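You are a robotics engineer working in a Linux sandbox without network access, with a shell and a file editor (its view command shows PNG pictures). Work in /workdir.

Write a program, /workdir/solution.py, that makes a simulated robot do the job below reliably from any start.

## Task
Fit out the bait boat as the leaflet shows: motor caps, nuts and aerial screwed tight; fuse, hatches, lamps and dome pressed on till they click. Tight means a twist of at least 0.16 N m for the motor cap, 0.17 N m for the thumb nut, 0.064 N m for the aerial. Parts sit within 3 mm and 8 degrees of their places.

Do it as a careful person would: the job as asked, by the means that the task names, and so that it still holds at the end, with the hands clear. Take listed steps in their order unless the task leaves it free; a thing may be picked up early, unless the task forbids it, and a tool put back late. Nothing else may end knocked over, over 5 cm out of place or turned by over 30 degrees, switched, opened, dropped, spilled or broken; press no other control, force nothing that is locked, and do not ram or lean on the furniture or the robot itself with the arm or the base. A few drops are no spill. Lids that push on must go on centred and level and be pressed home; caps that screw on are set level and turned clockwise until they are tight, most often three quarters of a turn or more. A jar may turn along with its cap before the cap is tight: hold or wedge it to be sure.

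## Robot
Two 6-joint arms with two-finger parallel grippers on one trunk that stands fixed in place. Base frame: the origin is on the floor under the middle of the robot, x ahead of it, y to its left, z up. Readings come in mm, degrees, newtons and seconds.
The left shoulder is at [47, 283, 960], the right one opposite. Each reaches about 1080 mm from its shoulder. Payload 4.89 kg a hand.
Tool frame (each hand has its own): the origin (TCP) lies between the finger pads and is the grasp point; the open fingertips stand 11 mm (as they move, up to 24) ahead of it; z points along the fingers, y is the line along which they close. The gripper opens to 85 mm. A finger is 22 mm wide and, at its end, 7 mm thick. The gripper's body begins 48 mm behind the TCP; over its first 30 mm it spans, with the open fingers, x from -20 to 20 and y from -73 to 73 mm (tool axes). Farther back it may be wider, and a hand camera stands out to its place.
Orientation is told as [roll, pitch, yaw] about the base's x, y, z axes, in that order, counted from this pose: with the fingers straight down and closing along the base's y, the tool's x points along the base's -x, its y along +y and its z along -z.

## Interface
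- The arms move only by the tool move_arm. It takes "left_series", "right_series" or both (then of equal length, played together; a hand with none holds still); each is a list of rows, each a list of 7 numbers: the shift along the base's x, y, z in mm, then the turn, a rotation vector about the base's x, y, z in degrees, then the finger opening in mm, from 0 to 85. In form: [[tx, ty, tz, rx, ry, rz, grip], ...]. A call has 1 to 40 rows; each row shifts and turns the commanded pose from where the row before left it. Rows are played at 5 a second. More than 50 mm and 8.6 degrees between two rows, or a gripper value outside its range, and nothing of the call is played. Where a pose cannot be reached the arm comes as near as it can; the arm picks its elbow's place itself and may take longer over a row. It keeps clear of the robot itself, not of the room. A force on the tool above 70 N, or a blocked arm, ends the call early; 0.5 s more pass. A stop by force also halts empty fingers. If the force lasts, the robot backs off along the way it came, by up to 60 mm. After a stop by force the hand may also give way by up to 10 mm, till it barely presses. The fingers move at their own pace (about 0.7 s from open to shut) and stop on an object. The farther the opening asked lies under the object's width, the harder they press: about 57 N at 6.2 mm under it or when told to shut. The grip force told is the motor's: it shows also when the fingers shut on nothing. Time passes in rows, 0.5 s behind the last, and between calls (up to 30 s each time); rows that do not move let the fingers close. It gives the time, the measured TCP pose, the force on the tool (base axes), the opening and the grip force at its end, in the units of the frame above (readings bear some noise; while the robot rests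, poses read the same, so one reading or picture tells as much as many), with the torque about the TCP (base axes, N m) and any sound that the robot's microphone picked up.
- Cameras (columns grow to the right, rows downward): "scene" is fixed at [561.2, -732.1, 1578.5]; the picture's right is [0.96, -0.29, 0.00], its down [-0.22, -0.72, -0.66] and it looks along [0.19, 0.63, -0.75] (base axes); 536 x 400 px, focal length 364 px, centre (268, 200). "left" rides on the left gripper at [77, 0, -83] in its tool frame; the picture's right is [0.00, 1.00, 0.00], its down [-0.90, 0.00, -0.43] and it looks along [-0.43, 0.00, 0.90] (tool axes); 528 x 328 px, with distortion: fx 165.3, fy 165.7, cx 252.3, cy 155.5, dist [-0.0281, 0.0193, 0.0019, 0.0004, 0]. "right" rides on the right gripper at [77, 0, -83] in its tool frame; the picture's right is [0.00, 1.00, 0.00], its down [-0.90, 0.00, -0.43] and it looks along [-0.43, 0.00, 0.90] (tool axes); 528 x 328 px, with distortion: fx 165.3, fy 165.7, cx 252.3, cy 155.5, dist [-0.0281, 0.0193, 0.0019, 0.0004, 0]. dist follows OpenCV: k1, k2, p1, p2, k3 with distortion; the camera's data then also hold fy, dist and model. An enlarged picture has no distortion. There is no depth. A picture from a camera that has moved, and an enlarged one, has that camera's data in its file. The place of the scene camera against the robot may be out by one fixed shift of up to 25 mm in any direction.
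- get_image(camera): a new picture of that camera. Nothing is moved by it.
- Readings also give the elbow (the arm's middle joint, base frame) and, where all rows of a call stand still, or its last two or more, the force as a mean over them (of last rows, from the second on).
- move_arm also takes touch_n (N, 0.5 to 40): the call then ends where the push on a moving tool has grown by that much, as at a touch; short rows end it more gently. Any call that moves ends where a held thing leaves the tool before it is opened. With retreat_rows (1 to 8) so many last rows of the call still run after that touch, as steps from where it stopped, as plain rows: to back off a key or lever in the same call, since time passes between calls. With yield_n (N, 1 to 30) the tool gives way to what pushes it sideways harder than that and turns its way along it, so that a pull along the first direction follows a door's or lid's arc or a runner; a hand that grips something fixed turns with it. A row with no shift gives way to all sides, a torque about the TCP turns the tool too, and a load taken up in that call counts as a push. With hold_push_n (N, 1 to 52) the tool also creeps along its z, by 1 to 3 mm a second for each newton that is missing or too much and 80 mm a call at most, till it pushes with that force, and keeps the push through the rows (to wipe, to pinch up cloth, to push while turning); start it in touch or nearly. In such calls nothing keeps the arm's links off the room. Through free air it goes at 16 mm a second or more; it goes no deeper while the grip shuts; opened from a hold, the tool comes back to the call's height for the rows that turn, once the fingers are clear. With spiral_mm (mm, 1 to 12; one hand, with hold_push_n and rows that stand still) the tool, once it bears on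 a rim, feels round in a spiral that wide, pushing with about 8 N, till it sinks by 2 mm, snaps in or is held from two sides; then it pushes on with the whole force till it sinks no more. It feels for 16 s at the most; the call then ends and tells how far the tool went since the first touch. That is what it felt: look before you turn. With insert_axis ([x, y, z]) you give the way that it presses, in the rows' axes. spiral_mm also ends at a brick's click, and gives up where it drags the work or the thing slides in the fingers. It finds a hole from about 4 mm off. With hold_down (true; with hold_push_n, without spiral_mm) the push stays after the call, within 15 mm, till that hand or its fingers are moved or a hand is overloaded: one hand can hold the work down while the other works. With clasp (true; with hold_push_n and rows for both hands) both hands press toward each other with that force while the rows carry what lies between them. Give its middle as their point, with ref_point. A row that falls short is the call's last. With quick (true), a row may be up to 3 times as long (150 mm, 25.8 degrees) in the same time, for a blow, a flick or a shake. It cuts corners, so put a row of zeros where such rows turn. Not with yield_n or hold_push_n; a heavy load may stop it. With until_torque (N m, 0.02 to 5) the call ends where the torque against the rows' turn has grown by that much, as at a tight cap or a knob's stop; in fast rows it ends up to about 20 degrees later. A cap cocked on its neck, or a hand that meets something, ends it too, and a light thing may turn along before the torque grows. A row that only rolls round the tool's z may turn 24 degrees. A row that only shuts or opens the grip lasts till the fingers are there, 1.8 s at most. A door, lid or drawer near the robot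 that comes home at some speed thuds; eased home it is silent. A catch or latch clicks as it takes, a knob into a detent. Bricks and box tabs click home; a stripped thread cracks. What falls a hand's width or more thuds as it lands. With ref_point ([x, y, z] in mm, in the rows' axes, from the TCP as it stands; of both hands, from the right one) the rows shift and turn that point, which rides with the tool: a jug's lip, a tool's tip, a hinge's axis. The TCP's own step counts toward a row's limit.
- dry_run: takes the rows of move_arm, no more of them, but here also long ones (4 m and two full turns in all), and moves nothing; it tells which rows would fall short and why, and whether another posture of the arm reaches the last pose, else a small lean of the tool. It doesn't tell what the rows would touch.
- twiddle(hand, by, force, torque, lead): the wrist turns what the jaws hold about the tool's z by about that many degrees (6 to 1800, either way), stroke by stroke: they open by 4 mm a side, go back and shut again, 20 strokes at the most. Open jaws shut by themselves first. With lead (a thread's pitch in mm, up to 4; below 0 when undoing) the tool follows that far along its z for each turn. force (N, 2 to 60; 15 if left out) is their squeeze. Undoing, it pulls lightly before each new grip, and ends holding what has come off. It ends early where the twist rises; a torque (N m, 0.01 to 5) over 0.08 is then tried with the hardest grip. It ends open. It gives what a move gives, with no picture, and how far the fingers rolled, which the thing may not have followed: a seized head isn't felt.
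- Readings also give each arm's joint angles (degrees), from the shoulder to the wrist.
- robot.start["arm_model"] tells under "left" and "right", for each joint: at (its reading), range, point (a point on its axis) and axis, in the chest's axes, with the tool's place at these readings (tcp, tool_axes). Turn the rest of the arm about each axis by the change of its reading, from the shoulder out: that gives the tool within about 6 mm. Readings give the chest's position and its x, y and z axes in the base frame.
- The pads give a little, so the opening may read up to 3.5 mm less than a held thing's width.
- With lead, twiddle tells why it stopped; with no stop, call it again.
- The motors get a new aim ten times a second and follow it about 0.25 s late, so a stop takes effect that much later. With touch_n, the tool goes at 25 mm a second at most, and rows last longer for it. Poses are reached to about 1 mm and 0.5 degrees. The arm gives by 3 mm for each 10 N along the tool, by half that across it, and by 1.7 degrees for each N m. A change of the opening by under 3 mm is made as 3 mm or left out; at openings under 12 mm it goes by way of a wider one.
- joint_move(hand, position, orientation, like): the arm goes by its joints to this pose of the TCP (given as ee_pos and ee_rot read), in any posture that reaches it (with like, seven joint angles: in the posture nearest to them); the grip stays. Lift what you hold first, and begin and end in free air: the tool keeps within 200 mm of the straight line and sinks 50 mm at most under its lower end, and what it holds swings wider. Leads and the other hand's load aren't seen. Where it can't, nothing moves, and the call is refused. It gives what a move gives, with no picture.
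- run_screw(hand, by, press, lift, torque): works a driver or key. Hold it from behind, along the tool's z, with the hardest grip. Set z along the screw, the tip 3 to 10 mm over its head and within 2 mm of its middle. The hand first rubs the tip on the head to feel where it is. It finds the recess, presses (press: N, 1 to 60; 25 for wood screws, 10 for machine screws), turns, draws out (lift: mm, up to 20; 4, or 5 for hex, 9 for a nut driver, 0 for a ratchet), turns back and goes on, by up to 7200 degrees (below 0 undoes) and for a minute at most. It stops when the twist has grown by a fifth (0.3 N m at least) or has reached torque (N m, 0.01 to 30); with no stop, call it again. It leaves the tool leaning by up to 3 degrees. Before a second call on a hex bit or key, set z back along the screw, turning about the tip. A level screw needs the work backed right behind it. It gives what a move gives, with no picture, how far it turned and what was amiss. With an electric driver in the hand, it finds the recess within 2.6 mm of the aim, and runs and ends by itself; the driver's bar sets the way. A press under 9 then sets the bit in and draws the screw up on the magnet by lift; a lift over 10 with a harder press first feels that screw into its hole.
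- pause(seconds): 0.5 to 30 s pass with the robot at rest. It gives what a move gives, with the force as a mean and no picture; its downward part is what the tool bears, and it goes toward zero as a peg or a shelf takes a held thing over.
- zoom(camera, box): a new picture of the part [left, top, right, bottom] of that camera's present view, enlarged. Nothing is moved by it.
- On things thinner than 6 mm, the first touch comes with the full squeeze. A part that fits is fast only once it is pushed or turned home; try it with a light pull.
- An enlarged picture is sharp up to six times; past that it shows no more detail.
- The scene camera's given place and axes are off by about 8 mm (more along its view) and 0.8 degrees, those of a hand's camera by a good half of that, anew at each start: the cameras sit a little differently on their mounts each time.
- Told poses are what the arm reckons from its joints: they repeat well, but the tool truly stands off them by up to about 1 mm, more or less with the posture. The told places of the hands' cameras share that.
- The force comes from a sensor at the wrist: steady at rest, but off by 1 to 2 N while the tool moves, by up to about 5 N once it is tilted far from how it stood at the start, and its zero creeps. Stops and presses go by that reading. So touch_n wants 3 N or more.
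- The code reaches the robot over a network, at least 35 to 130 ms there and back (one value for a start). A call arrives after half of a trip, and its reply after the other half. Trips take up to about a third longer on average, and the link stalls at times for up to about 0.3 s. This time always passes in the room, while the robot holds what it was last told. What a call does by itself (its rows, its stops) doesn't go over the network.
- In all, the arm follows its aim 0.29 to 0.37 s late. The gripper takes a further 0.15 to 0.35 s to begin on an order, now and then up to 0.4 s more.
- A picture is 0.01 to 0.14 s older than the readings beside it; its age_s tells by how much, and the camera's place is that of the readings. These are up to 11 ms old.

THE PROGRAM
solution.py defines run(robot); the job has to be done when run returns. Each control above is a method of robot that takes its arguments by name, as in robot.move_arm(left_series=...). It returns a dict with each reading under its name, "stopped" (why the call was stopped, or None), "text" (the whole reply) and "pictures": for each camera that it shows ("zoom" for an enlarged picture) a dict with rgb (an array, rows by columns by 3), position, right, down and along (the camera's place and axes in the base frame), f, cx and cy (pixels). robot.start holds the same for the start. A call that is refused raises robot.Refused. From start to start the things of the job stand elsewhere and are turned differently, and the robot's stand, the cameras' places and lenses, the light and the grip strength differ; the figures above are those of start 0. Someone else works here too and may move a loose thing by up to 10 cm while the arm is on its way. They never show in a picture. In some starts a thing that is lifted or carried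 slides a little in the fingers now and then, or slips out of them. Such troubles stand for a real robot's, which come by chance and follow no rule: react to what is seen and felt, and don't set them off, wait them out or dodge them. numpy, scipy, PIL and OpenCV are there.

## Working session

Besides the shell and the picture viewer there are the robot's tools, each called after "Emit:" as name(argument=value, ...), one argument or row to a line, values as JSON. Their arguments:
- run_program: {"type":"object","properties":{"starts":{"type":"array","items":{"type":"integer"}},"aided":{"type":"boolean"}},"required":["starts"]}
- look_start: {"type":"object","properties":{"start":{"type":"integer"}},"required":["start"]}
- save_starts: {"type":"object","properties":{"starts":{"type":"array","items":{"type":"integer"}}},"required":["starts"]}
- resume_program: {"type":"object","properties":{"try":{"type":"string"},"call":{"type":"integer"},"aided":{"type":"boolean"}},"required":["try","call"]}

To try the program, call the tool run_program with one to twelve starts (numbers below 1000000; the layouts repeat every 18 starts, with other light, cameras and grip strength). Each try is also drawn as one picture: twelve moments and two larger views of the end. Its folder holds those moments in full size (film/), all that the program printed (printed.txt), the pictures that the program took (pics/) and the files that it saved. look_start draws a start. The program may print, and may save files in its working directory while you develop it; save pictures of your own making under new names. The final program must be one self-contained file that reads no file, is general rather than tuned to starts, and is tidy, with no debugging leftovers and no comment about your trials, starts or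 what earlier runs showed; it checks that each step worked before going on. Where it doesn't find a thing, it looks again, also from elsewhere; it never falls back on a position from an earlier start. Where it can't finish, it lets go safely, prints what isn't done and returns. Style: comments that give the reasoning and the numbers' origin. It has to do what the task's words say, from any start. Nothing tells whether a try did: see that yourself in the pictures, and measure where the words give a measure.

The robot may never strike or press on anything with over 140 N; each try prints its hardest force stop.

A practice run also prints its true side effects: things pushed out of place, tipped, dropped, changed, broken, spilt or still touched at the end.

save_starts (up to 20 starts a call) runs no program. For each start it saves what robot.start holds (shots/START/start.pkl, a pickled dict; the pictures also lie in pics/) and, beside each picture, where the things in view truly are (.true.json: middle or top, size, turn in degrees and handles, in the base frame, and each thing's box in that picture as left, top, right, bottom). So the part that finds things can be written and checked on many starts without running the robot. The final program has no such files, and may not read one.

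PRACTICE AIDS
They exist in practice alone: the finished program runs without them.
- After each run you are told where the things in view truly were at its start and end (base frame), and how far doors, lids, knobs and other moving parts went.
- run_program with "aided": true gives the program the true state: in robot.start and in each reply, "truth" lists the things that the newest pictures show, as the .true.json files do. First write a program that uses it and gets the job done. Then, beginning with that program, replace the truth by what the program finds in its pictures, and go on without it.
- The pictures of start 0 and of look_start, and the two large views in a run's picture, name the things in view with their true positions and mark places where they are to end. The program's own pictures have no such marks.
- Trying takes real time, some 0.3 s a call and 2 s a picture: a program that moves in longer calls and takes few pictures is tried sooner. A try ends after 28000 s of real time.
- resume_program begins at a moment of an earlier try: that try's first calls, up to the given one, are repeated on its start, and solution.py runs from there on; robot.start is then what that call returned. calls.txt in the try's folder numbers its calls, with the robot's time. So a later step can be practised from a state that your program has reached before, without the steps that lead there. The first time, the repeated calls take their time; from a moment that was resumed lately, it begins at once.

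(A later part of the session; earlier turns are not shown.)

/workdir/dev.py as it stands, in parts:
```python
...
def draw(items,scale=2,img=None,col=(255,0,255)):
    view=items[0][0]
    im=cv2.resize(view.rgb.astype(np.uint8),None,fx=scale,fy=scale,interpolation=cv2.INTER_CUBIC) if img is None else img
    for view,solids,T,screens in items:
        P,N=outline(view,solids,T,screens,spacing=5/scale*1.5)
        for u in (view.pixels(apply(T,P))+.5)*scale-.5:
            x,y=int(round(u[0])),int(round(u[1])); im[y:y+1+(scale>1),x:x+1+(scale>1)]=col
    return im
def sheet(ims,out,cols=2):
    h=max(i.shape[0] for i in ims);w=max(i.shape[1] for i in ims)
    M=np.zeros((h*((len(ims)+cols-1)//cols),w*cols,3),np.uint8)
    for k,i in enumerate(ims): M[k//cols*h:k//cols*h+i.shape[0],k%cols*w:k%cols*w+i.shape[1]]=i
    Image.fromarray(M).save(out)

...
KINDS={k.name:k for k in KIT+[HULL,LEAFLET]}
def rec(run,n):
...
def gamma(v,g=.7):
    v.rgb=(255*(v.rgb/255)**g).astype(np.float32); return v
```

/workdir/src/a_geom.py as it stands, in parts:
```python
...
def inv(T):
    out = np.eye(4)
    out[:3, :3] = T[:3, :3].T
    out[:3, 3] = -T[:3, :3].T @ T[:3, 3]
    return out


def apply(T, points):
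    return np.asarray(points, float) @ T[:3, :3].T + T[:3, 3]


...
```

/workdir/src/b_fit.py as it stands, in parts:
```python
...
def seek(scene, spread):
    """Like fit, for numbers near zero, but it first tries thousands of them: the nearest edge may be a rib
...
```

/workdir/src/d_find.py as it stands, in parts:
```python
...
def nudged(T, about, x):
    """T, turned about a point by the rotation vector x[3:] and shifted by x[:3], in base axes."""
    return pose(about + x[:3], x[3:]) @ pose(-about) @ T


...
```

```bash
cd /workdir && cat src/d_find.py; cat dev.py sv.py lg.sh ed.py
```

```text
# ----------------------------------------------------------------------------------------------
# Finding things by colour and silhouette.
# ----------------------------------------------------------------------------------------------
# Light and colour cast differ, so colours are told against the bench's wood in the same picture:
# the logarithms of brightness, of red over green and of blue over green, each with its spread.
COLOURS = {
    "wood": [((0, 0, 0), (0.16, 0.035, 0.05)), ((-0.45, 0, 0), (0.3, 0.04, 0.06))],  # lit, shaded
    "olive": [((-0.3, -0.2, -0.07), (0.35, 0.045, 0.1))],
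    "black": [((-0.8, -0.16, 0.2), (0.42, 0.06, 0.09))],
    "grey": [((-0.05, -0.15, 0.24), (0.33, 0.05, 0.06))],
    "white": [((0.62, -0.17, 0.23), (0.2, 0.035, 0.05))],
    "cream": [((0.47, -0.11, 0.1), (0.22, 0.035, 0.05))],
    "pine": [((0.38, -0.02, 0), (0.14, 0.035, 0.05))],
    "brass": [((-0.4, 0.1, -0.55), (0.4, 0.07, 0.17)), ((0.4, 0.03, -0.35), (0.25, 0.08, 0.2))],  # dull, in glare
    "yellow": [((-0.4, 0.04, -0.87), (0.33, 0.06, 0.28))],
    "orange": [((-0.13, 0.46, -0.7), (0.25, 0.1, 0.25)), ((0.45, 0.2, -0.05), (0.25, 0.1, 0.15))],
    "red": [((-0.4, 0.95, 0.12), (0.3, 0.27, 0.12))],
    "green": [((-0.4, -1.05, -0.5), (0.3, 0.28, 0.16))],
    "blue": [((-0.4, -0.48, 0.76), (0.37, 0.14, 0.13))],
}
COLOUR_NAMES = list(COLOURS)


def colour_values(rgb):
    r, g, b = np.moveaxis(np.log(rgb + 10), -1, 0)  # the 10 tames the grain of dark pixels
    return np.stack([(r + g + b) / 3, r - g, b - g], -1)


def wood_colour(rgb):
    """The colour values of the brown pixels, or None if they are too few to be the bench."""
    red, green, blue = np.moveaxis(rgb, -1, 0)
    brown = (red > 1.08 * green) & (red > 1.4 * blue) & (red < 2.4 * blue)
    return np.median(colour_values(rgb[brown]), 0) if brown.mean() > 0.2 else None


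def paint(view, solids, T, canvas, values, corner=(0, 0)):
    """Fill the solids' silhouettes with these values, the higher over the lower."""
    in_camera = inv(view.camera) @ T
    for i in np.argsort([apply(T, solid.points)[:, 2].max() for solid in solids], kind="stable"):
        seen = before_camera(apply(in_camera, solids[i].points))
        if len(seen) > 2:
            shape = cv2.convexHull(np.round((view.pixels(seen) - corner) * 8).astype(np.int32))
            cv2.fillConvexPoly(canvas, shape, values[i], shift=3)


class Plan(View):
    """A picture redrawn as if its camera looked straight down, with cell mm to a pixel at a level.

    For each colour it holds evidence from -1 to 1, which is 0 where the picture shows nothing.
    """

    def __init__(self, view, middle, reach, level, cell):
        steps = np.arange(-reach, reach, cell)
        x, y = np.meshgrid(middle[0] + steps, middle[1] - steps)
        seen = apply(inv(view.camera), np.stack([x, y, np.full_like(x, level)], -1))
        pixels = view.pixels(seen).astype(np.float32)
        blur = 0.4 * cell * view.f / np.linalg.norm(view.eye - [*middle[:2], level])
        rgb = cv2.remap(cv2.GaussianBlur(view.rgb, (0, 0), blur), pixels, None, cv2.INTER_LINEAR)
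        centre = np.array([view.eye[0] - x[0, 0], y[0, 0] - view.eye[1]]) / cell
        super().__init__(rgb, pose(view.eye) @ rx(180), (view.eye[2] - level) / cell, centre)
        self.cell = cell
        free = np.ones(view.rgb.shape[:2], np.float32)
        for solids, in_camera in view.in_the_way:
            paint(view, solids, view.camera @ in_camera, free, [0] * len(solids))
        self.known = cv2.remap(free, pixels, None, cv2.INTER_NEAREST) * (seen[..., 2] > 20)
        values = colour_values(rgb) - view.wood
        likely = np.array([sum(np.exp(-0.5 * (((values - mean) / spread) ** 2).sum(-1)) for mean, spread in shades)
                           for shades in COLOURS.values()])
        rival = np.array([likely[1:].max(0)] + [likely[0]] * (len(likely) - 1))  # wood against all, all against wood
        self.colours = (2 * likely / (likely + rival + 0.02) - 1).astype(np.float32)

    def blank(self, solids, T):
        """Take what these solids cover as explained."""
        paint(self, solids, T, self.known, [0] * len(solids))

    def evidence(self, colour, window=np.s_[:, :]):
        return self.colours[COLOUR_NAMES.index(colour)][window] * self.known[window]

    def shows(self, kind, T):
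        """The share of the thing at T that lies in the picture, with nothing known in the way."""
        pixels = self.project(apply(T, kind.skin))
        column, row = np.clip(pixels, 0, self.size - 1).astype(int).T
        return float(np.mean(self.known[row, column] * self.inside(pixels)))

    def guesses(self, kind, rests, level, ground):
        """The best pose of the kind, with its score, at each of the largest patches of its colour."""
        blur = np.median(kind.size) / 4 / self.cell
        patches = cv2.GaussianBlur(np.maximum(self.evidence(kind.colour), 0), (0, 0), blur)
        # The floor beside the bench is grey and the grass green: a patch counts only with ground near it.
        on_ground = cv2.erode((self.evidence(ground) > 0).astype(np.uint8), np.ones((3, 3)))
        patches *= cv2.distanceTransform(1 - on_ground, cv2.DIST_L2, 3) * self.cell < 12 + np.median(kind.size) / 2
        found = []
        for _ in range(2 * kind.count + 4):
            row, column = np.unravel_index(patches.argmax(), patches.shape)
            if patches[row, column] < 0.06:
                break
            cv2.circle(patches, (int(column), int(row)), int(0.5 * kind.size.max() / self.cell + 2 * blur), 0, -1)
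            at = self.on_level((column, row), level + kind.size.min() / 2)
            found += [max((self.match(kind, kind.resting(rest, at, level, turn), ground, 8 + 0.45 * kind.size.max())
                           for turn in kind.turns(rest)), key=first) for rest in rests]
        return found

    def match(self, kind, T, ground, slack=0):
        """How well (1 at best) the thing shows at T, shifted by up to slack mm; and the best pose.

        Its silhouette should have its colours and not the ground's, and a halo round it the ground's.
        """
        pixels = np.clip(self.project(apply(T, kind.points)), -self.size, 2 * self.size)
        corner = np.floor(pixels.min(0)).astype(int) - 5
        width, height = np.ceil(pixels.max(0)).astype(int) + 6 - corner
        n = int(slack / self.cell)
        low, high = corner - n, corner + [width, height] + n
        (x0, y0), (x1, y1) = np.clip(low, 0, self.size), np.clip(high, 0, self.size)
        labels = np.zeros((height, width), np.uint8)
        names = list(dict.fromkeys(solid.colour for solid in kind.solids))
        paint(self, kind.solids, T, labels, [1 + names.index(solid.colour) for solid in kind.solids], corner)
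        if x1 <= x0 or y1 <= y0 or not labels.any():
            return 0.0, T
        body = (labels > 0).astype(np.float32)
        halo = cv2.dilate(body, np.ones((7, 7))) - cv2.dilate(body, np.ones((3, 3)))
        coloured = {name: (labels == k + 1).astype(np.float32) for k, name in enumerate(names) if name}
        area = sum(part.sum() for part in coloured.values()) + 1e-6
        weights = {name: 0.4 * part / area for name, part in coloured.items()}
        weights[ground] = weights.get(ground, 0) + 0.35 * halo / (halo.sum() + 1e-6) - 0.25 * body / body.sum()
        score = 0
        for name, weight in weights.items():
            seen = np.zeros((high - low)[::-1], np.float32)
            seen[y0 - low[1]:y1 - low[1], x0 - low[0]:x1 - low[0]] = self.evidence(name, np.s_[y0:y1, x0:x1])
            score = score + cv2.matchTemplate(seen, weight.astype(np.float32), cv2.TM_CCORR)
        row, column = np.unravel_index(score.argmax(), score.shape)
        scale = (self.eye[2] - apply(T, kind.middle)[2]) / self.f
        return float(score.max()), shifted(T, [scale * (column - n), scale * (n - row), 0])


def support(plans, kind, T, ground):
    """The thing's score at T over all the plans that show some of it."""
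    showing = [(plan, share) for plan in plans if (share := plan.shows(kind, T)) > 0.3]
    return sum(plan.match(kind, T, ground, 3)[0] for plan, _ in showing) / max(1, sum(share for _, share in showing))


def guess_hull(view, middle, level):
    """The hull's rough pose, with its score."""
    plan = Plan(view, middle, 550, level, 5)
    return max((plan.match(HULL, pose((*middle[:2], level), (0, 0, turn)), "wood", 300)
                for turn in range(0, 360, 5)), key=first)


def guess_leaflet(views, hull, level):
    """The pose behind the hull at which the sheet is bright in the views, and the bench round it is not."""
    across, up = (g.ravel() for g in np.meshgrid(np.linspace(-200, 200, 11), (12, 60, 150, 250)))
    sheet = apply(ry(30), np.c_[0 * up, across, up])
    beside = apply(ry(30), [(0, y, z) for y in (-227, 227) for z in (15, 40, 70, 100, 150, 200)])
    points = np.vstack([sheet, beside, [(-15, y, 0) for y in np.linspace(-200, 200, 22)]])
    signs = np.where(np.arange(len(points)) < len(sheet), 1, -1)
    poses = np.array([pose((hull[0, 3] + x, hull[1, 3] + y, level), (0, 0, turn))
                      for x in range(130, 480, 10) for y in range(-300, 301, 15) for turn in range(-30, 31, 3)])
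    spots = carried(poses, points)
    score = 0
    for view in views:
        values = colour_values(view.rgb) - view.wood
        paper = ((values[..., 0] > 0.2) & (values[..., 2] > 0.12)).astype(np.float32)
        paper = cv2.morphologyEx(paper, cv2.MORPH_CLOSE, np.ones((15, 15))) * 2 - 1
        pixels = view.project(spots)
        column, row = np.moveaxis(np.clip(pixels, 0, view.size - 1).astype(int), -1, 0)
        score = score + (paper[row, column] * view.inside(pixels)) @ signs
    return poses[score.argmax()]


def nudged(T, about, x):
    """T, turned about a point by the rotation vector x[3:] and shifted by x[:3], in base axes."""
    return pose(about + x[:3], x[3:]) @ pose(-about) @ T


class Bench:
    """What is known to lie on the bench and on the hull."""

    def __init__(self, hull):
        self.hull = Thing(HULL, hull)
        self.hull_seen = True
        self.things = [self.hull]
        self.level = hull[2, 3] - DECK_HEIGHT
        self.extent = np.zeros((0, 2))  # points on which things have stood
        self.last_up = {}  # for each kind that was lost: which way was up in its own frame
        self.shunned = []  # (hand, tool pose) where the present step has gone wrong

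    def loose(self, kind):
        return [thing for thing in self.things if thing.kind is kind and thing.seat is None]

    def missing(self, kind):
        return kind.count - sum(thing.kind is kind for thing in self.things)

    def forget(self, thing, last_pose=None):
        self.things.remove(thing)
        self.last_up[thing.kind] = (thing.pose if last_pose is None else last_pose)[2, :3]

    def move_hull(self, T):
        self.hull.pose = T
        for thing in self.things:
            if thing.seat is not None:
                thing.pose = T @ thing.seat

    def settle(self, views, kind, T, spread, itself=None, method=seek):
        """Lay the kind's outline on the views' edges.  Returns its pose and the share that lies on them."""
        middle = apply(T, kind.middle)
        near = [thing for thing in self.things if thing is not itself
                and np.linalg.norm(thing.middle - middle) < 80 + (thing.kind.size.max() + kind.size.max()) / 2]
        views = [view for view in views if view.inside(view.project(apply(T, kind.skin))).any()]
        screens = [view.in_the_way + [(thing.kind.solids, inv(view.camera) @ thing.pose) for thing in near]
                   for view in views]
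        x, share = method(lambda x: [(view, kind.solids, inv(view.camera) @ nudged(T, middle, x), hiding)
                                     for view, hiding in zip(views, screens)], spread)
        return nudged(T, middle, x), share

    def locate_hull(self, views, spread=(4, 4, 1, 0.3, 0.3, 1.5)):
        """The hull lies loose in its chocks, so it is measured anew before each use, with what is fast on it."""
        hull = pose((*self.hull.pose[:2, 3], self.level + DECK_HEIGHT), (0, 0, heading(self.hull.pose[:3, 0])))
        aboard = [thing for thing in self.things if thing.seat is not None]

        def scene(x):
            items = []
            for view in views:
                T = inv(view.camera) @ hull @ pose(x[:3], x[3:])
                screens = [*view.in_the_way, (HULL.solids, T)]
                screens += [(thing.kind.solids, T @ thing.seat) for thing in aboard]
                items += [(view, HULL.solids, T, screens)]
                items += [(view, thing.kind.solids, T @ thing.seat, screens) for thing in aboard if thing.fast]
            return items

        x, share = seek(scene, spread)
        note("hull", (hull @ pose(x[:3], x[3:]))[:3, 3], x, round(share, 2))  #D
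        self.hull_seen = share > 0.55
        if self.hull_seen:
            self.move_hull(hull @ pose(x[:3], x[3:]))
        return self.hull_seen

    def review(self, view, wanted=None):
        """Correct the places of the loose things that the view shows well, and forget those that are gone."""
        plan = self.plans([view], self.level, but=self.things)[0]
        for thing in [thing for thing in self.things if thing.kind in KIT and thing.seat is None]:
            kind = thing.kind
            if thing is not wanted and self.unhidden(view.eye, thing) * plan.shows(kind, thing.pose) < 0.85:
                continue
            spread = (4, 4, 0, 0, 0, 0 if kind.is_round and abs(thing.pose[2, 2]) > 0.9 else 5)
            T, share = self.settle([view], kind, thing.pose, spread, thing)
            if share < 0.8:  # shifted along itself, a long thing still fits with its sides; its colour tells
                guess = plan.match(kind, thing.pose, "wood", 25)[1]
                T, share = max((T, share), self.settle([view], kind, guess, spread, thing), key=lambda found: found[1])
            score = support([plan], kind, T, "wood")
            note("review", kind.name, (T - thing.pose)[:2, 3], round(share, 2), round(score, 2), thing is wanted)  #D
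            if share > (0.55 if thing is wanted else 0.7):
                thing.pose = T
            elif thing is wanted or score < 0.1:
                self.forget(thing)

    def unhidden(self, eye, thing):
        """The share of the thing's upper half that no other thing hides from the eye."""
        points = apply(thing.pose, thing.kind.skin)
        points = points[points[:, 2] >= thing.middle[2] + (0 if thing.seat is None else 0.3 * thing.kind.size[2])][::3]
        hidden = np.zeros(len(points), bool)
        for other in self.things:
            for solid in other.kind.solids if other is not thing else ():
                hidden |= solid.hides(apply(inv(other.pose), eye), apply(inv(other.pose), points))
        return 1 - hidden.mean()

    def plans(self, views, level, but=()):
        plans = [Plan(view, view.on_level(view.size / 2, level), 1.2 * (view.eye[2] - level), level + 12,
                      np.clip((view.eye[2] - level) / 165, 1.2, 2.5)) for view in views]
        for plan, thing in itertools.product(plans, self.things):
            if thing not in but:
                plan.blank(thing.kind.solids, thing.pose)
        return plans

    def find(self, views, plans, kind, rests, level, ground):
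        """Add as many of the kind as are missing and show in the views."""
        guesses = sorted((guess for plan in plans for guess in plan.guesses(kind, rests, level, ground)),
                         key=first, reverse=True)
        tried = []
        for score, T in guesses[:8 * kind.count + 4 * len(rests)]:
            if score > 0.15 and not any(np.abs(T - other)[:3, 3].max() < 5 and T[2, :3] @ other[2, :3] > 0.9
                                        for other, _ in tried):
                tried.append(self.settle(views, kind, T, (4, 4, 0, 0, 0, 8), method=fit))
        # Most parts have the same outline upside down; they are likelier to lie as they last did.
        up = self.last_up.get(kind, kind.rests[0][2, :3])
        while self.missing(kind) > 0:
            rated = [(support(plans, kind, T, ground) * share ** 2 * (0.75 + 0.25 * T[2, :3] @ up), share, T)
                     for T, share in tried if share > 0.6]
            if not rated or max(rated, key=first)[0] < 0.1:
                break
            note("found", kind.name, sorted((round(a, 2), round(b, 2)) for a, b, _ in rated)[::-1][:3])  #D
            thing = Thing(kind, max(rated, key=first)[2])
            self.things.append(thing)
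            tried = [(T, share) for T, share in tried if np.linalg.norm(apply(T, kind.middle) - thing.middle) > 20]
            for plan in plans:
                plan.blank(kind.solids, thing.pose)

    def find_aerial_on_block(self, views):
        """It stands 25 mm from the middle of the block, toward either end."""
        for stand in self.loose(BLOCK):
            T, share = max((self.settle(views, AERIAL, stand.pose @ pose((x, 0, 16)), (3, 3, 0, 0, 0, 0))
                            for x in (-25, 25)), key=lambda found: found[1])
            note("aerial on block", round(share, 2))  #D
            if share > 0.55:
                self.things.append(Thing(AERIAL, T))

    def search(self, views, fallen):
        """Look through the views for all that is missing; what has fallen may lie any way, or on the deck."""
        plans = self.plans(views, self.level)
        for kind in KIT:
            if kind is AERIAL and self.missing(kind):
                self.find_aerial_on_block(views)
            if self.missing(kind):
                self.find(views, plans, kind, kind.rests if fallen else kind.rests[:1], self.level, "wood")
        if fallen and any(map(self.missing, KIT)):
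            deck = self.hull.pose[2, 3]
            plans = self.plans(views, deck, but=[self.hull])
            for plan in plans:
                plan.blank(DECK_FITTINGS, self.hull.pose)
            for kind in filter(self.missing, KIT):
                self.find(views, plans, kind, kind.rests, deck, "olive")
        points = np.vstack([apply(thing.pose, thing.kind.points) for thing in self.things])
        self.extent = np.vstack([self.extent, points[points[:, 2] < self.level + 10, :2]])
import pickle,glob,sys,os
from PIL import Image
def note(*a): print(*a)
for _f in sorted(glob.glob('/workdir/src/*.py')): exec(compile(open(_f).read(),_f,'exec'))
np.set_printoptions(precision=2,suppress=True,linewidth=170)
def load(f,corr=np.eye(4)):
    d=pickle.load(open(f,'rb')); p=d['pic']
    told=pose(p['position']); told[:3,:3]=Rotation.from_matrix(np.array([p['right'],p['down'],p['along']]).T).as_matrix()
    v=View(p['rgb'].astype(np.float32),told@corr,p['f'],np.array([p['cx'],p['cy']])-.5); v.told=told; v.name=f; v.hand=d['hand'] if 'hand' in d else 'left'; v.rec=d
    v.wood=wood_colour(v.rgb); v.in_the_way=[(fingers_as_seen(85),inv(CAMERA_IN_TOOL@corr))]
    return v
def draw(items,scale=2,img=None,col=(255,0,255)):
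    view=items[0][0]
    im=cv2.resize(view.rgb.astype(np.uint8),None,fx=scale,fy=scale,interpolation=cv2.INTER_CUBIC) if img is None else img
    for view,solids,T,screens in items:
        P,N=outline(view,solids,T,screens,spacing=5/scale*1.5)
        for u in (view.pixels(apply(T,P))+.5)*scale-.5:
            x,y=int(round(u[0])),int(round(u[1])); im[y:y+1+(scale>1),x:x+1+(scale>1)]=col
    return im
def sheet(ims,out,cols=2):
    h=max(i.shape[0] for i in ims);w=max(i.shape[1] for i in ims)
    M=np.zeros((h*((len(ims)+cols-1)//cols),w*cols,3),np.uint8)
    for k,i in enumerate(ims): M[k//cols*h:k//cols*h+i.shape[0],k%cols*w:k%cols*w+i.shape[1]]=i
    Image.fromarray(M).save(out)

def outline_idx(view,solids,T,screens=(),spacing=4.):
    L=[outline(view,[s],T,[(solids,T),*screens],spacing) for s in solids]
    P,N,o=np.vstack([l[0] for l in L]),np.vstack([l[1] for l in L]),np.concatenate([np.full(len(l[0]),i) for i,l in enumerate(L)])
    # express each point as a blend of two vertices of its solid
    idx=[]
    for i in np.unique(o):
        s=solids[i]; uv=view.pixels(apply(T,s.points)); ring=cv2.convexHull(uv.astype(np.float32),returnPoints=False)[:,0]
        A=s.points[ring];B=s.points[np.roll(ring,-1)];D=B-A
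        q=P[o==i][:,None]-A; t=np.clip((q*D).sum(2)/np.maximum((D*D).sum(1),1e-12),0,1)
        k=np.linalg.norm(q-t[...,None]*D,axis=2).argmin(1)
        idx.append((i,ring[k],np.roll(ring,-1)[k],t[np.arange(len(k)),k][:,None]))
    return P,N,o,idx
def fit_shape(make,d0,scene,x0,spread,reaches=(6,4,3,2,2),dspread=3.):
    """make(d)->dict of solids lists; scene(x,models)->items with (view,key,T,screens)"""
    keys=list(d0); d=np.array([d0[k] for k in keys],float); dd0=d.copy(); x=np.array(x0,float); x0=x.copy(); spread=np.array(spread,float)
    for reach in reaches:
        M=make(dict(zip(keys,d))); Ms=[make(dict(zip(keys,d+0.01*e))) for e in np.eye(len(d))]
        base=scene(x,M); nud=[scene(x+.01*e,M) for e in np.eye(len(x))]
        J=[];G=[];W=[]
        for i,(v,key,T,scr) in enumerate(base):
            P,N,o,idx=outline_idx(v,M[key],T,scr)
            if len(P)==0: continue
            px=v.pixels(apply(T,P)); g,w=nearest_edges(v,px,N,reach)
            cols=[]
            for m in Ms:
                Q=np.vstack([m[key][j].points[a]*(1-t)+m[key][j].points[b]*t for j,a,b,t in idx])
                cols.append(((v.pixels(apply(T,Q))-px)*N).sum(1)/.01)
            for n in nud: cols.append(((v.pixels(apply(n[i][2],P))-px)*N).sum(1)/.01)
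            J.append(np.array(cols).T);G.append(g);W.append(w)
        J,G,W=map(np.concatenate,(J,G,W)); sp=np.r_[np.full(len(d),dspread),spread]; st=np.zeros(len(sp))
        for width in np.geomspace(1.2*reach,max(.3*reach,.8),6):
            w=W/(1+((G-J@st)/width)**2)**2/4
            A=(J.T*w)@J+np.diag(sp**-2.); st=np.linalg.solve(A,(J.T*w)@G-(np.r_[d-dd0,x-x0])/sp**2)
        d+=st[:len(d)];x+=st[len(d):]; sg=np.sqrt(np.diag(np.linalg.inv(A)))
    print('share',np.mean(W*(np.abs(G-J@st)<1.5)),'med',np.median(np.abs(G-J@st)))
    print(', '.join(f'{k}={a:.2f}({s:.2f})' for k,a,s in zip(keys,d,sg)))
    return dict(zip(keys,d)),x
KINDS={k.name:k for k in KIT+[HULL,LEAFLET]}
def rec(run,n):
    d=pickle.load(open(f'/workdir/runs/{run}/v{n:03d}.pkl','rb'))
    rgb=cv2.imdecode(np.frombuffer(d['png'],np.uint8),1)[...,::-1].astype(np.float32)
    v=View(np.ascontiguousarray(rgb),d['told']@d['mount'],d['f'],d['centre']); v.told,v.tool,v.opening,v.wood,v.d=d['told'],d['tool'],d['opening'],d['wood'],d
    tool=inv(v.camera)@v.tool; v.in_the_way=[(fingers_as_seen(v.opening),tool)]
    if d['load']: v.in_the_way.append((KINDS[d['load']].solids,tool@d['held']))
    B=Bench(d['things'][0][1]); B.level=d['level']; B.extent=d['extent']; v.carried=None
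    for name,T,seat,c in d['things'][1:]:
        t=Thing(KINDS[name],T); t.seat=seat; B.things.append(t)
        if c: v.carried=t
    v.bench=B
    return v
def overlay(v,scale=1):
    S=v.in_the_way+[(t.kind.solids,inv(v.camera)@t.pose) for t in v.bench.things if t is not v.carried and t.kind is not LEAFLET]
    return draw([(v,s,T,S) for s,T in S if s is not v.in_the_way[0][0]],scale)
def gamma(v,g=.7):
    v.rgb=(255*(v.rgb/255)**g).astype(np.float32); return v
exec(open('/workdir/dev.py').read())
ims=[]
for a in sys.argv[1:]:
    if '_' in a: run=a; continue
    v=gamma(rec(run,int(a.rstrip('r')))); im=v.rgb.astype(np.uint8) if a.endswith('r') else overlay(v)
    cv2.putText(im,a,(4,14),0,.5,(255,255,0),1); ims.append(im)
sheet(ims,'/workdir/v/a.png',2 if len(ims)<5 else 3)
#!/bin/bash
# compact view of a run's log: lg.sh DIR [from_time] [to_time]
awk -v a=${2:-0} -v b=${3:-99999} '$1>=a && $1<=b' /workdir/runs/$1/log.txt | grep -v -e ' found ' -e ' survey ' -e ' review ' | sed -e 's/stopped in row \([0-9]*\) ([a-z]* hand): the force on the tool changed by as much as was asked[^]]*/TOUCH/g' -e 's/  */ /g' -e 's/\[ /[/g' | awk '/\[v[0-9]*\]/{v=v $2; next} {print $0 " " v; v=""}' | cut -c1-${W:-200}
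def sub(f,a,b):
    f='/workdir/src/'+f+'.py' if '/' not in f and '.' not in f else f
    s=open(f).read(); assert s.count(a)==1,(f,a,s.count(a)); open(f,'w').write(s.replace(a,b))
def between(f,a,b,new):
    f='/workdir/src/'+f+'.py' if '/' not in f and '.' not in f else f
    s=open(f).read(); assert s.count(a)==1,(f,a,s.count(a)); i=s.index(a); j=s.index(b,i) if b else len(s); open(f,'w').write(s[:i]+new+s[j:])
```

```bash
cd /workdir && ls runs | tail -20; ls runs/017_start33 | grep -v '^v[0-9]'; ls runs/017_start33/film; cat runs/017_start33/printed.txt; cat t43.py; python3 t43.py | tail -60
```

```text
013_start2
013_start3
013_start4
014_start5
014_start6
014_start7
014_start8
015_start1
015_start2
015_start3
015_start4
016_start14
016_start15
016_start16
016_start17
017_start33
017_start35
017_start44
017_start54
mock_0
calls.txt
film
film.png
log.txt
pics
printed.txt
solution.py
00_0s.png
01_45s.png
02_134s.png
03_190s.png
04_280s.png
05_398s.png
06_617s.png
07_847s.png
08_1047s.png
09_1228s.png
10_1511s.png
11_1688s.png
battery: the fingers didn't close on it as they should
battery: it isn't where it was seen
aerial: it doesn't sit on its seat as it should
import glob,re,collections
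stat=collections.defaultdict(list)
for f in sorted(glob.glob('runs/01[4-9]_start*/log.txt')+glob.glob('runs/02*_start*/log.txt')):
    L=open(f).read().splitlines(); name=None; i=0
    while i<len(L):
        l=L[i]
        m=re.search(r'(MOVE|WAY OUT) (.*?) (left|right)',l)
        if m: name=m[2]
        if ' load [' in l:
            g=[]
            while i<len(L) and ' load [' in L[i]: g.append(L[i]); i+=1
            sh=[float(x.split()[-1]) for x in g]; stat[name].append(sh[0])
            best,s=0,max(sh[0],.5)
            for k in range(1,len(sh)):
                if sh[k]>s+.09: best,s=k,sh[k]
            if best:
                nxt=next((x for x in L[i:i+6] if 'touched' in x or 'set down' in x),'')
                print(f[5:16],name,sh,re.sub(r'\s+',' ',g[best][7:]),'|',re.sub(r'\s+',' ',nxt)[:60])
        else: i+=1
import numpy as np
for k,v in stat.items(): print(k,len(v),np.percentile(v,[0,10,50,90]).round(2))
014_start5/ hopper [0.71, 0.8, 0.75] load [ 0.19 -0.63 0.43 -0.56 0.74 -0.23] 0.8 |  870.5 set down [ 0.63 -0.02 -0.02] stopped in row 10 (right
014_start7/ motor cap [0.74, 0.89] load [ 2.06 0.69 -2.63 -0.4 1.33 -0.06] 0.89 |  194.4 touched [-0.53 -0.41 5.36] [-0.01 -0.19 0.19] entry 2
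014_start8/ motor cap [0.79, 0.89] load [ 1.24 0.32 -1.59 0.2 1.4 0.04] 0.89 |  185.3 touched [-0.32 -0.16 5.74] [-0.1 -0.03 0.02] entry 24
014_start8/ battery hatch [0.65, 0.87] load [ 0.26 0.33 6.71 0.28 -1.2 -0.41] 0.87 |  454.0 touched [-0.03 0.5 1.56] [-0.08 -0.06 -0.1 ] entry 20
014_start8/ receiver [0.68, 0.84] load [-2.06 -0.39 1.14 0.31 -1.56 0.1 ] 0.84 |  607.9 touched [-0.17 -0.68 -0.96] [-0.21 0.09 -0.29] entry 
014_start8/ bow hatch [0.76, 0.86] load [-1.49 0.1 2.78 -0.51 -0.04 0. ] 0.86 |  730.1 touched [ 0.39 -0.05 19.92] [ 0.23 -0.13 0.19] entry 
014_start8/ bow hatch [0.78, 0.88] load [-2.44 -0. 2.13 -0.9 -0.57 -0.01] 0.88 |  822.0 touched [-0.58 0.17 19.45] [-0.38 -0.11 0.03] entry 2
014_start8/ bow hatch [0.64, 0.64, 0.78] load [-1.16 0.23 4.33 -0.99 -4.68 -0.23] 0.78 |  852.9 set down [ 0.18 -0.28 -1.52] stopped in row 11 (right
014_start8/ bow hatch [0.6, 0.88] load [-5.38 0. 0.23 -0.3 -0.33 0.04] 0.88 |  979.9 touched [ 0.25 0.44 19.51] [-0.39 -0.01 -0.48] entry 
014_start8/ bow hatch [0.69, 0.88] load [-5.59 -0.2 0.69 -0.39 -0.44 -0.07] 0.88 | 1005.9 touched [-0.08 0.15 19.92] [-0.17 -0.13 -0.22] entry 
014_start8/ bow hatch [0.78, 0.89] load [-4.17 0.05 4.95 -0.8 -3.79 -0.15] 0.89 | 1071.8 touched [ 0.53 -0.14 19.42] [-0.01 -0.16 -0.02] entry
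014_start8/ bow hatch [0.68, 0.87] load [-4.27 0.2 4.84 -0.82 -3.89 -0.21] 0.87 | 1097.7 touched [-0.34 0.13 19.25] [ 0.12 -0.22 -0.19] entry 
014_start8/ bow hatch [0.76, 0.89] load [-4.45 0.32 5.14 -0.63 -4.3 -0.09] 0.89 | 1163.2 touched [ 0.06 0.5 19.14] [-0. -0.01 0.29] entry 21.0
014_start8/ bow hatch [0.65, 0.9] load [-4.16 0.26 5.09 -0.45 -4.26 -0.11] 0.9 | 1189.2 touched [-0.19 -0.24 19.28] [-0.25 -0.38 0.27] entry 
014_start8/ bow hatch [0.77, 0.88] load [-2.43 -0.14 1.88 -0.29 0.04 0.1 ] 0.88 | 1280.7 touched [-0.43 0.35 19.51] [-0.42 -0.1 -0.27] entry 2
014_start8/ bow hatch [0.66, 0.91] load [-4.89 0.24 5.41 -0.96 -4.85 -0.29] 0.91 | 1337.8 touched [-0.5 -0.26 18.94] [-0.36 -0.34 -0.16] entry 
014_start8/ bow hatch [0.57, 0.88] load [-4.68 0.29 5.25 -0.91 -4.77 -0.26] 0.88 | 1346.8 touched [-0.54 0.28 19.17] [-0.24 -0.25 -0.3 ] entry 
014_start8/ bow hatch [0.59, 0.86] load [-4.55 -0.42 4.86 0.3 -4.74 0.1 ] 0.86 | 1372.8 touched [ 0.58 -0.13 19.59] [ 0.1 0.29 -0.01] entry 2
014_start8/ bow hatch [0.68, 0.65, 0.79] load [-3.43 0.04 4.99 -0.9 -5.07 -0.34] 0.79 | 1403.9 set down [ 0.17 -0.45 -1.8 ] stopped in row 11 (right
016_start14 battery hatch [0.47, 0.84] load [-0.43 0.8 6.49 0.29 0.26 -0.18] 0.84 |  434.2 touched [0.1 0.25 1.59] [ 0. 0.07 -0.11] entry 20.0 [
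016_start14 receiver [0.64, 0.82] load [-0.01 0.97 0.3 0.54 -7.75 0.39] 0.82 |  584.8 touched [ 0.51 -0.33 9.24] [ 0.05 -0.3 0.15] entry 15
016_start14 receiver [0.72, 0.8, 0.84] load [ 0.73 1.23 -0.1 0.61 -7.47 0.46] 0.84 |  594.5 touched [0.38 0.19 9.59] [-0.04 -0.14 0.09] entry 15.
016_start14 green lamp [0.77, 0.94] load [-3.47 -0.11 0.78 0.01 -3.7 -0.34] 0.94 | 1193.5 set down [ 0.13 -0.34 -0.65] stopped in row 10 (right
016_start15 receiver [0.66, 0.87] load [-2.38 0.18 2.06 0.03 -7.78 -0.04] 0.87 |  560.5 touched [0.24 0.31 9.91] [0.25 0. 0. ] entry 15.9 [-0
016_start15 receiver [0.7, 0.85] load [-1.87 0.23 1.74 -0.19 -7.7 0.01] 0.85 |  570.5 touched [ 0.35 -0.95 -0.08] [-0.31 0.35 0.13] entry 1
016_start15 white lamp [0.76, 0.94] load [-3. -0.09 1.65 -0.12 2.48 0.22] 0.94 | 1122.7 touched [ 0.65 -0.19 2.69] [-0.15 -0.36 -0.24] entry 
016_start15 aerial [0.67, 0.83] load [ 1.67 1.08 1.81 1.03 -3.75 -0.24] 0.83 | 1257.7 touched [-0.62 -0.02 6.78] [ 0.02 -0.14 -0.2 ] entry 
016_start16 receiver [0.71, 0.86] load [-2.44 0.14 2.2 0.07 -5.88 -0.11] 0.86 |  654.7 touched [ 0.37 -0.83 8.32] [ 0.08 -0.16 -0.1 ] entry 
016_start16 receiver [0.77, 0.88] load [-2.14 -0.04 1.81 -0.31 -5.06 -0.19] 0.88 |  664.4 touched [ 0.26 -0.63 9.37] [ 0.15 -0.12 0.08] entry 1
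016_start16 green lamp [0.76, 0.91] load [-2.15 -0.72 1.94 -0.21 3.26 0.14] 0.91 | 1244.8 touched [ 0.33 -0.95 -0.32] [-0.24 0.05 -0.25] entry 
016_start17 motor cap [0.79, 0.96] load [ 2.48 -0.6 -2.15 0.02 1.12 0.01] 0.96 |  193.8 touched [-0.02 -0.41 5.4 ] [ 0.21 -0.07 0.15] entry 2
016_start17 thumb nut [0.8, 0.91] load [-2.56 -1.18 0.98 -0.02 -1.71 0. ] 0.91 |  810.3 touched [-0.1 1.09 4.99] [0.1 0.02 0.09] entry 12.3 [
017_start33 green lamp [0.8, 0.93] load [-2.43 -0.27 1.1 0.05 -3.21 0.07] 0.93 | 1262.5 set down [ 0.54 -0.15 -0.86] stopped in row 10 (right
017_start33 aerial [0.76, 0.86] load [ 2.54 0.32 0.74 0.78 -4.41 -0.18] 0.86 | 1391.4 touched [-7.03 -4.16 -2.82] [0.15 0.36 0.11] entry 9.
017_start33 aerial [0.73, 0.84] load [-3.5 -0.24 3.31 0.23 2.5 0. ] 0.84 | 1561.6 touched [1.1 1.51 1.08] [ 0.25 -0.04 -0.14] entry 9.6
017_start44 white lamp [0.75, 0.9] load [-1.45 0.38 0.64 0.04 3.71 0.08] 0.9 | 1194.2 set down [-0.18 0.42 0.22] stopped in row 11 (right h
017_start44 white lamp [0.82, 0.94] load [-2.58 -0.02 3.96 -0.01 3.45 0.02] 0.94 | 1228.5 touched [ 1.59 -0.04 6.32] [ 0.23 -0.36 0.2 ] entry 9
017_start44 red lamp [0.75, 0.9] load [-2.65 -0.8 1.21 -0.01 -2.43 -0.24] 0.9 | 1327.8 set down [ 0.64 -0.48 -0.97] stopped in row 10 (right
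017_start44 aerial [0.67, 0.77, 0.82] load [-3.1 0.05 3.1 -0.4 1.38 0.11] 0.77 | 1403.4 touched [-0.15 -0.39 6.66] [ 0.13 -0.02 0.07] entry 9
017_start44 aerial [0.68, 0.79, 0.8] load [-2.87 0.15 2.89 -0.29 1.4 0.08] 0.79 | 1412.8 touched [-0.71 0.31 6.53] [ 0.03 -0.2 0.07] entry 9.6
017_start54 thumb nut [0.8, 0.99] load [-2.78 -0.53 2.76 0.09 -1.32 -0.03] 0.99 |  349.8 set down [ 0.15 -0.4 -2.02] stopped in row 10 (left h
017_start54 red lamp [0.77, 0.98] load [-1.28 1.29 2.09 -0.01 2.99 0.05] 0.98 | 1276.2 touched [0.11 0.88 1.62] [0.27 0.02 0.18] entry 9.7 [
motor 24 [0.82 0.85 0.88 0.9 ]
motor cap 25 [0.74 0.8  0.84 0.91]
battery 22 [0.98 0.99 0.99 1.  ]
battery hatch 23 [0.47 0.73 0.84 0.89]
fuse 20 [0.75 0.77 0.88 0.92]
receiver 17 [0.64 0.67 0.84 0.91]
bow hatch 43 [0.57 0.65 0.78 0.87]
hopper 33 [0.71 0.75 0.8  0.84]
handle 9 [0.82 0.83 0.86 0.91]
thumb nut 18 [0.8  0.83 0.91 0.97]
white lamp 9 [0.75 0.76 0.84 0.94]
green lamp 12 [0.76 0.77 0.88 0.94]
red lamp 11 [0.75 0.77 0.86 0.89]
aerial 12 [0.64 0.67 0.78 0.83]
dome 7 [0.84 0.85 0.89 0.93]
```

View /workdir/runs/017_start33/film.png

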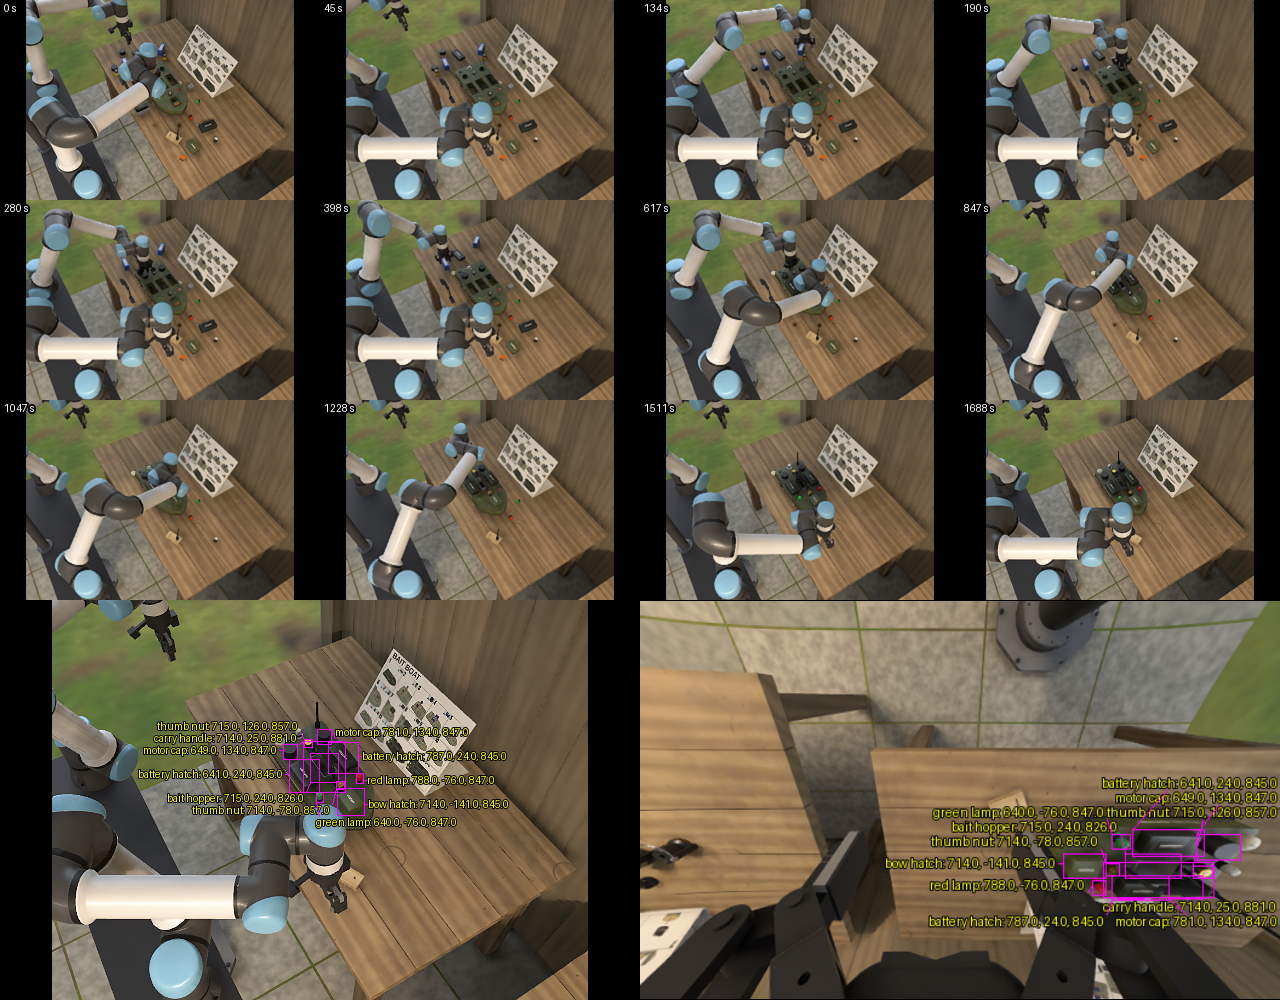

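```bash
cd /workdir && W=220 ./lg.sh 016_start14 560 640; echo; W=220 ./lg.sh 016_start15 535 600; echo;  W=220 ./lg.sh 016_start16 630 700
```

```text
 560.0 MOVE receiver right cost 3.6 to seat lean 15 15 [557.85 -176.73 757.11] 
 566.9 seen [558.45 -176.65 757.11] [0.61 0.09 0. ] -0.3 [v053]
 575.4 came down [-0.23 0.29 0.5 ] 43 [-0.3 -1.2 0.9] None 
 577.6 gripped 34.0 for 34 [-0.1 -1.1 1.5] 
 580.5 load [-0.36 0.78 0.4 0.04 -0.04 0.03] 0.64 [v054][v055]
 580.5 load [-0.01 0.97 0.3 0.54 -7.75 0.39] 0.82 
 580.5 hull [715.41 -76.24 833.26] [0.34 1.92 0.14 -0.06 -0.11 -0.29] 0.96 
 584.8 touched [0.51 -0.33 9.24] [0.05 -0.3 0.15] entry 15.9 [-0.1 -0.8 1.1] True 
 586.7 nudged [0.51 -0.43 9.24] [-3. -2.2 13.4] 
 590.2 load [-0.35 0.93 0.75 0.08 -0.01 0.05] 0.72 [v056][v057]
 590.2 load [0.42 1.12 0.18 0.86 -5.69 0.46] 0.8 
 590.2 load [0.73 1.23 -0.1 0.61 -7.47 0.46] 0.84 
 590.2 hull [715.28 -76.07 833.41] [-0.17 -0.13 0.29 -0.06 -0.03 0.06] 0.89 
 594.5 touched [0.38 0.19 9.59] [-0.04 -0.14 0.09] entry 15.9 [-0.2 -0.3 2.1] True 
 596.4 nudged [0.58 -0.01 9.39] [-1.7 -2.2 13.8] 
 600.6 spiral [-0.22 -1.21 0.59] ['the right tool went since the first touch: [-0.8, -1.4, -8.9]', 'stopped in row 6 (right hand): it sank and bears again, or is held from two sides; the commanded pose is now the measure
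 606.9 hull [715.35 -76.04 833.51] [-0.03 0.06 0.39 -0.08 0.07 0.04] 0.96 [v058]
 606.9 on seat receiver [-0.04 0.35 0.41] [-0.03 -0.09 0.05] 1.0 
 606.9 MOVE bow hatch right cost 0.3 to seat lean 0 0 [785.93 -408.47 754.11] 
 613.7 seen [785.55 -408.01 754.11] [-0.39 0.45 0. ] -0.4 [v059]
 622.4 came down [0.25 0.31 -0.33] 80 [-0.1 -0.4 0.9] None 
 624.5 gripped 56.0 for 56 [0.2 -0.4 0.3] 
 629.9 load [-0.29 1.04 2.97 0.07 0.37 0.11] 0.78 [v060][v061]
 629.9 load [-0.68 1.05 3.32 0.26 0.29 0.11] 0.85 
 629.9 load [-0.68 1.03 3.33 0.32 0.29 0.16] 0.84 
 629.9 hull [715.1 -76.24 833.04] [0.21 -0.24 -0.07 -0.08 -0.09 0.01] 0.92 
 635.2 touched [0.15 0.24 2.23] [0.26 -0.11 0.02] entry 21.0 [0.1 -0.5 1.5] True 
 639.3 hull [715.15 -76.3 833.32] [0.06 0.05 0.21 -0.03 0.01 -0. ] 0.98 [v062]
 639.3 on seat bow hatch [0.31 -0.28 -0.72] [2.4 -0.29 -0.27] 0.87 

 535.1 MOVE receiver right cost 2.8 to seat lean 15 15 [902.89 -46.09 756.19] 
 538.8 seen [900.75 -44.65 756.19] [-2.14 1.44 0. ] -1.4 [v048]
 546.7 came down [0.24 0.18 -0.28] 58 [0.1 0.3 0.2] None 
 548.8 gripped 33.9 for 34 [0.1 0.4 0.2] 
 556.3 load [-0.7 0.2 0.1 0.02 0.02 -0.03] 0.66 [v049][v050]
 556.3 load [-2.38 0.18 2.06 0.03 -7.78 -0.04] 0.87 
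 556.3 hull [715.75 23.97 833.2 ] [0.15 0.72 1.01 -0.13 0.07 -0.1 ] 0.86 
 560.5 touched [0.24 0.31 9.91] [0.25 0. 0. ] entry 15.9 [-0.3 -0.7 0.9] True 
 562.4 nudged [0.64 0.21 9.81] [-3.2 -1.9 13. ] 
 565.8 load [-0.55 0.13 0.16 -0.01 0.01 0.02] 0.7 [v051][v052]
 565.8 load [-1.87 0.23 1.74 -0.19 -7.7 0.01] 0.85 
 565.8 hull [715.48 24.05 833.35] [-0.08 -0.27 1.16 -0.16 0.11 -0.01] 0.87 
 570.5 touched [0.35 -0.95 -0.08] [-0.31 0.35 0.13] entry 15.9 [-0.9 -1.4 1.3] True 
 574.6 hull [715.52 24.13 833.19] [-0.08 0.04 1. -0.09 0.14 0.06] 0.91 [v053]
 574.6 on seat receiver [-0.3 0.88 0.73] [-0.17 -0.05 0.01] 1.0 
 574.6 MOVE bow hatch right cost 0.3 to seat lean 0 0 [663.77 -426.89 753.19] 
 583.0 seen [662.64 -425.54 753.19] [-1.13 1.35 0. ] 0.3 [v054]
 591.3 came down [-0.04 0.24 0.09] 80 [0.2 -0.2 0. ] None 
 593.2 gripped 56.2 for 56 [-0.1 -0.3 -0.1] 

 632.9 seen [590.85 -3.56 756.68] [0.67 0.72 -0. ] -0.4 [v057]
 641.1 came down [-0.29 -0.47 0.03] 50 [0.2 -0.9 -0.5] None 
 643.3 gripped 33.9 for 34 [0.4 -1. -0.5] 
 650.5 load [-0.41 -0.07 -0.12 0.09 0.02 -0.02] 0.71 [v058][v059]
 650.5 load [-2.44 0.14 2.2 0.07 -5.88 -0.11] 0.86 
 650.5 hull [764.75 24.56 833.83] [1.71 1.33 1.14 -0.05 0.24 -0.17] 0.92 
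 654.7 touched [0.37 -0.83 8.32] [0.08 -0.16 -0.1 ] entry 15.9 [-0.5 -0.2 1.1] True 
 656.6 nudged [0.47 -0.93 8.22] [-4.5 -2. 15.1] 
 660.1 load [-0.48 -0.43 -0.11 0.04 0.01 -0.02] 0.77 [v060][v061]
 660.1 load [-2.14 -0.04 1.81 -0.31 -5.06 -0.19] 0.88 
 660.1 hull [764.53 24.6 833.59] [-0.04 -0.22 0.91 -0.05 0.28 0.02] 0.93 
 664.4 touched [0.26 -0.63 9.37] [0.15 -0.12 0.08] entry 15.9 [-1. 0.9 1.3] True 
 666.3 nudged [0.16 -0.63 9.27] [-3.9 -1.6 13.8] 
 671.0 spiral [-0.34 -2.63 -0.73] ['the right tool went since the first touch: [-0.7, -2.2, -10.0]', 'stopped in row 6 (right hand): it sank and bears again, or is held from two sides; the commanded pose is now the measu
 677.4 hull [764.59 25.05 833.86] [-0.45 0.06 1.18 -0.07 0.26 0.04] 0.96 [v062]
 677.4 on seat receiver [-0.65 0.35 0.1 ] [-0.08 -0.24 -0.39] 1.0 
 677.4 MOVE bow hatch right cost 0.3 to seat lean 0 0 [756. -475.67 753.68] 
 682.2 seen [756.77 -476.36 753.68] [0.77 -0.69 -0. ] -0.2 [v063]
 690.8 came down [0.13 0.36 -0.3 ] 80 [0. 0.4 0.4] None 
 693.1 gripped 56.0 for 56 [-0.1 0.3 0.3] 
 696.7 load [-1.58 -0.17 -0.47 -0.1 0.97 -0.25] 0.88 [v064][v065]
 696.7 hull [764.44 24.34 833.55] [0.71 -0.15 0.87 -0.09 0.18 -0.01] 0.92 
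```

```bash
cd /workdir && cat > t44.py <<'EOF'
exec(open('/workdir/dev.py').read())
# usage: t44.py run n  -> shows the load at 'taken' and wide fit in both pictures
ims=[]
args=sys.argv[1:]
for k in range(0,len(args),2):
    run,n=args[k],int(args[k+1])
    vs=[rec(run,n),rec(run,n+1)]
    kind=KINDS[vs[0].d['load']]; taken=vs[0].d['held']; middle=apply(taken,kind.middle)
    def scene(x):
        held=nudged(taken,middle,x)
        return [(v,kind.solids,inv(v.camera)@v.tool@held,v.in_the_way[:1]) for v in vs]
    res=[seek(scene,sp) for sp in [(0.7, 0.6, 0.7, 0.4, 0.7, 0.4), (3, 0.6, 4, 1, 5, 1)]]
    print(run,n,res)
    v=gamma(rec(run,n+1),.6)
    ims.append(v.rgb.astype(np.uint8))
    for x,g in res:
        ims.append(draw([(v,kind.solids,inv(v.camera)@v.tool@nudged(taken,middle,x),v.in_the_way[:1])],1))
sheet(ims,'/workdir/v/a.png',3)
EOF
python3 t44.py 016_start14 54 016_start15 49 016_start16 58
```

```text
016_start14 54 [(array([-0.36,  0.78,  0.4 ,  0.04, -0.04,  0.03]), 0.6443822979927063), (array([-0.01,  0.97,  0.3 ,  0.54, -7.75,  0.39]), 0.82109534740448)]
016_start15 49 [(array([-0.7 ,  0.2 ,  0.1 ,  0.02,  0.02, -0.03]), 0.6572823524475098), (array([-2.38,  0.18,  2.06,  0.03, -7.78, -0.04]), 0.8669065833091736)]
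016_start16 58 [(array([-0.41, -0.07, -0.12,  0.09,  0.02, -0.02]), 0.7132968306541443), (array([-2.44,  0.14,  2.2 ,  0.07, -5.88, -0.11]), 0.8555644750595093)]
```

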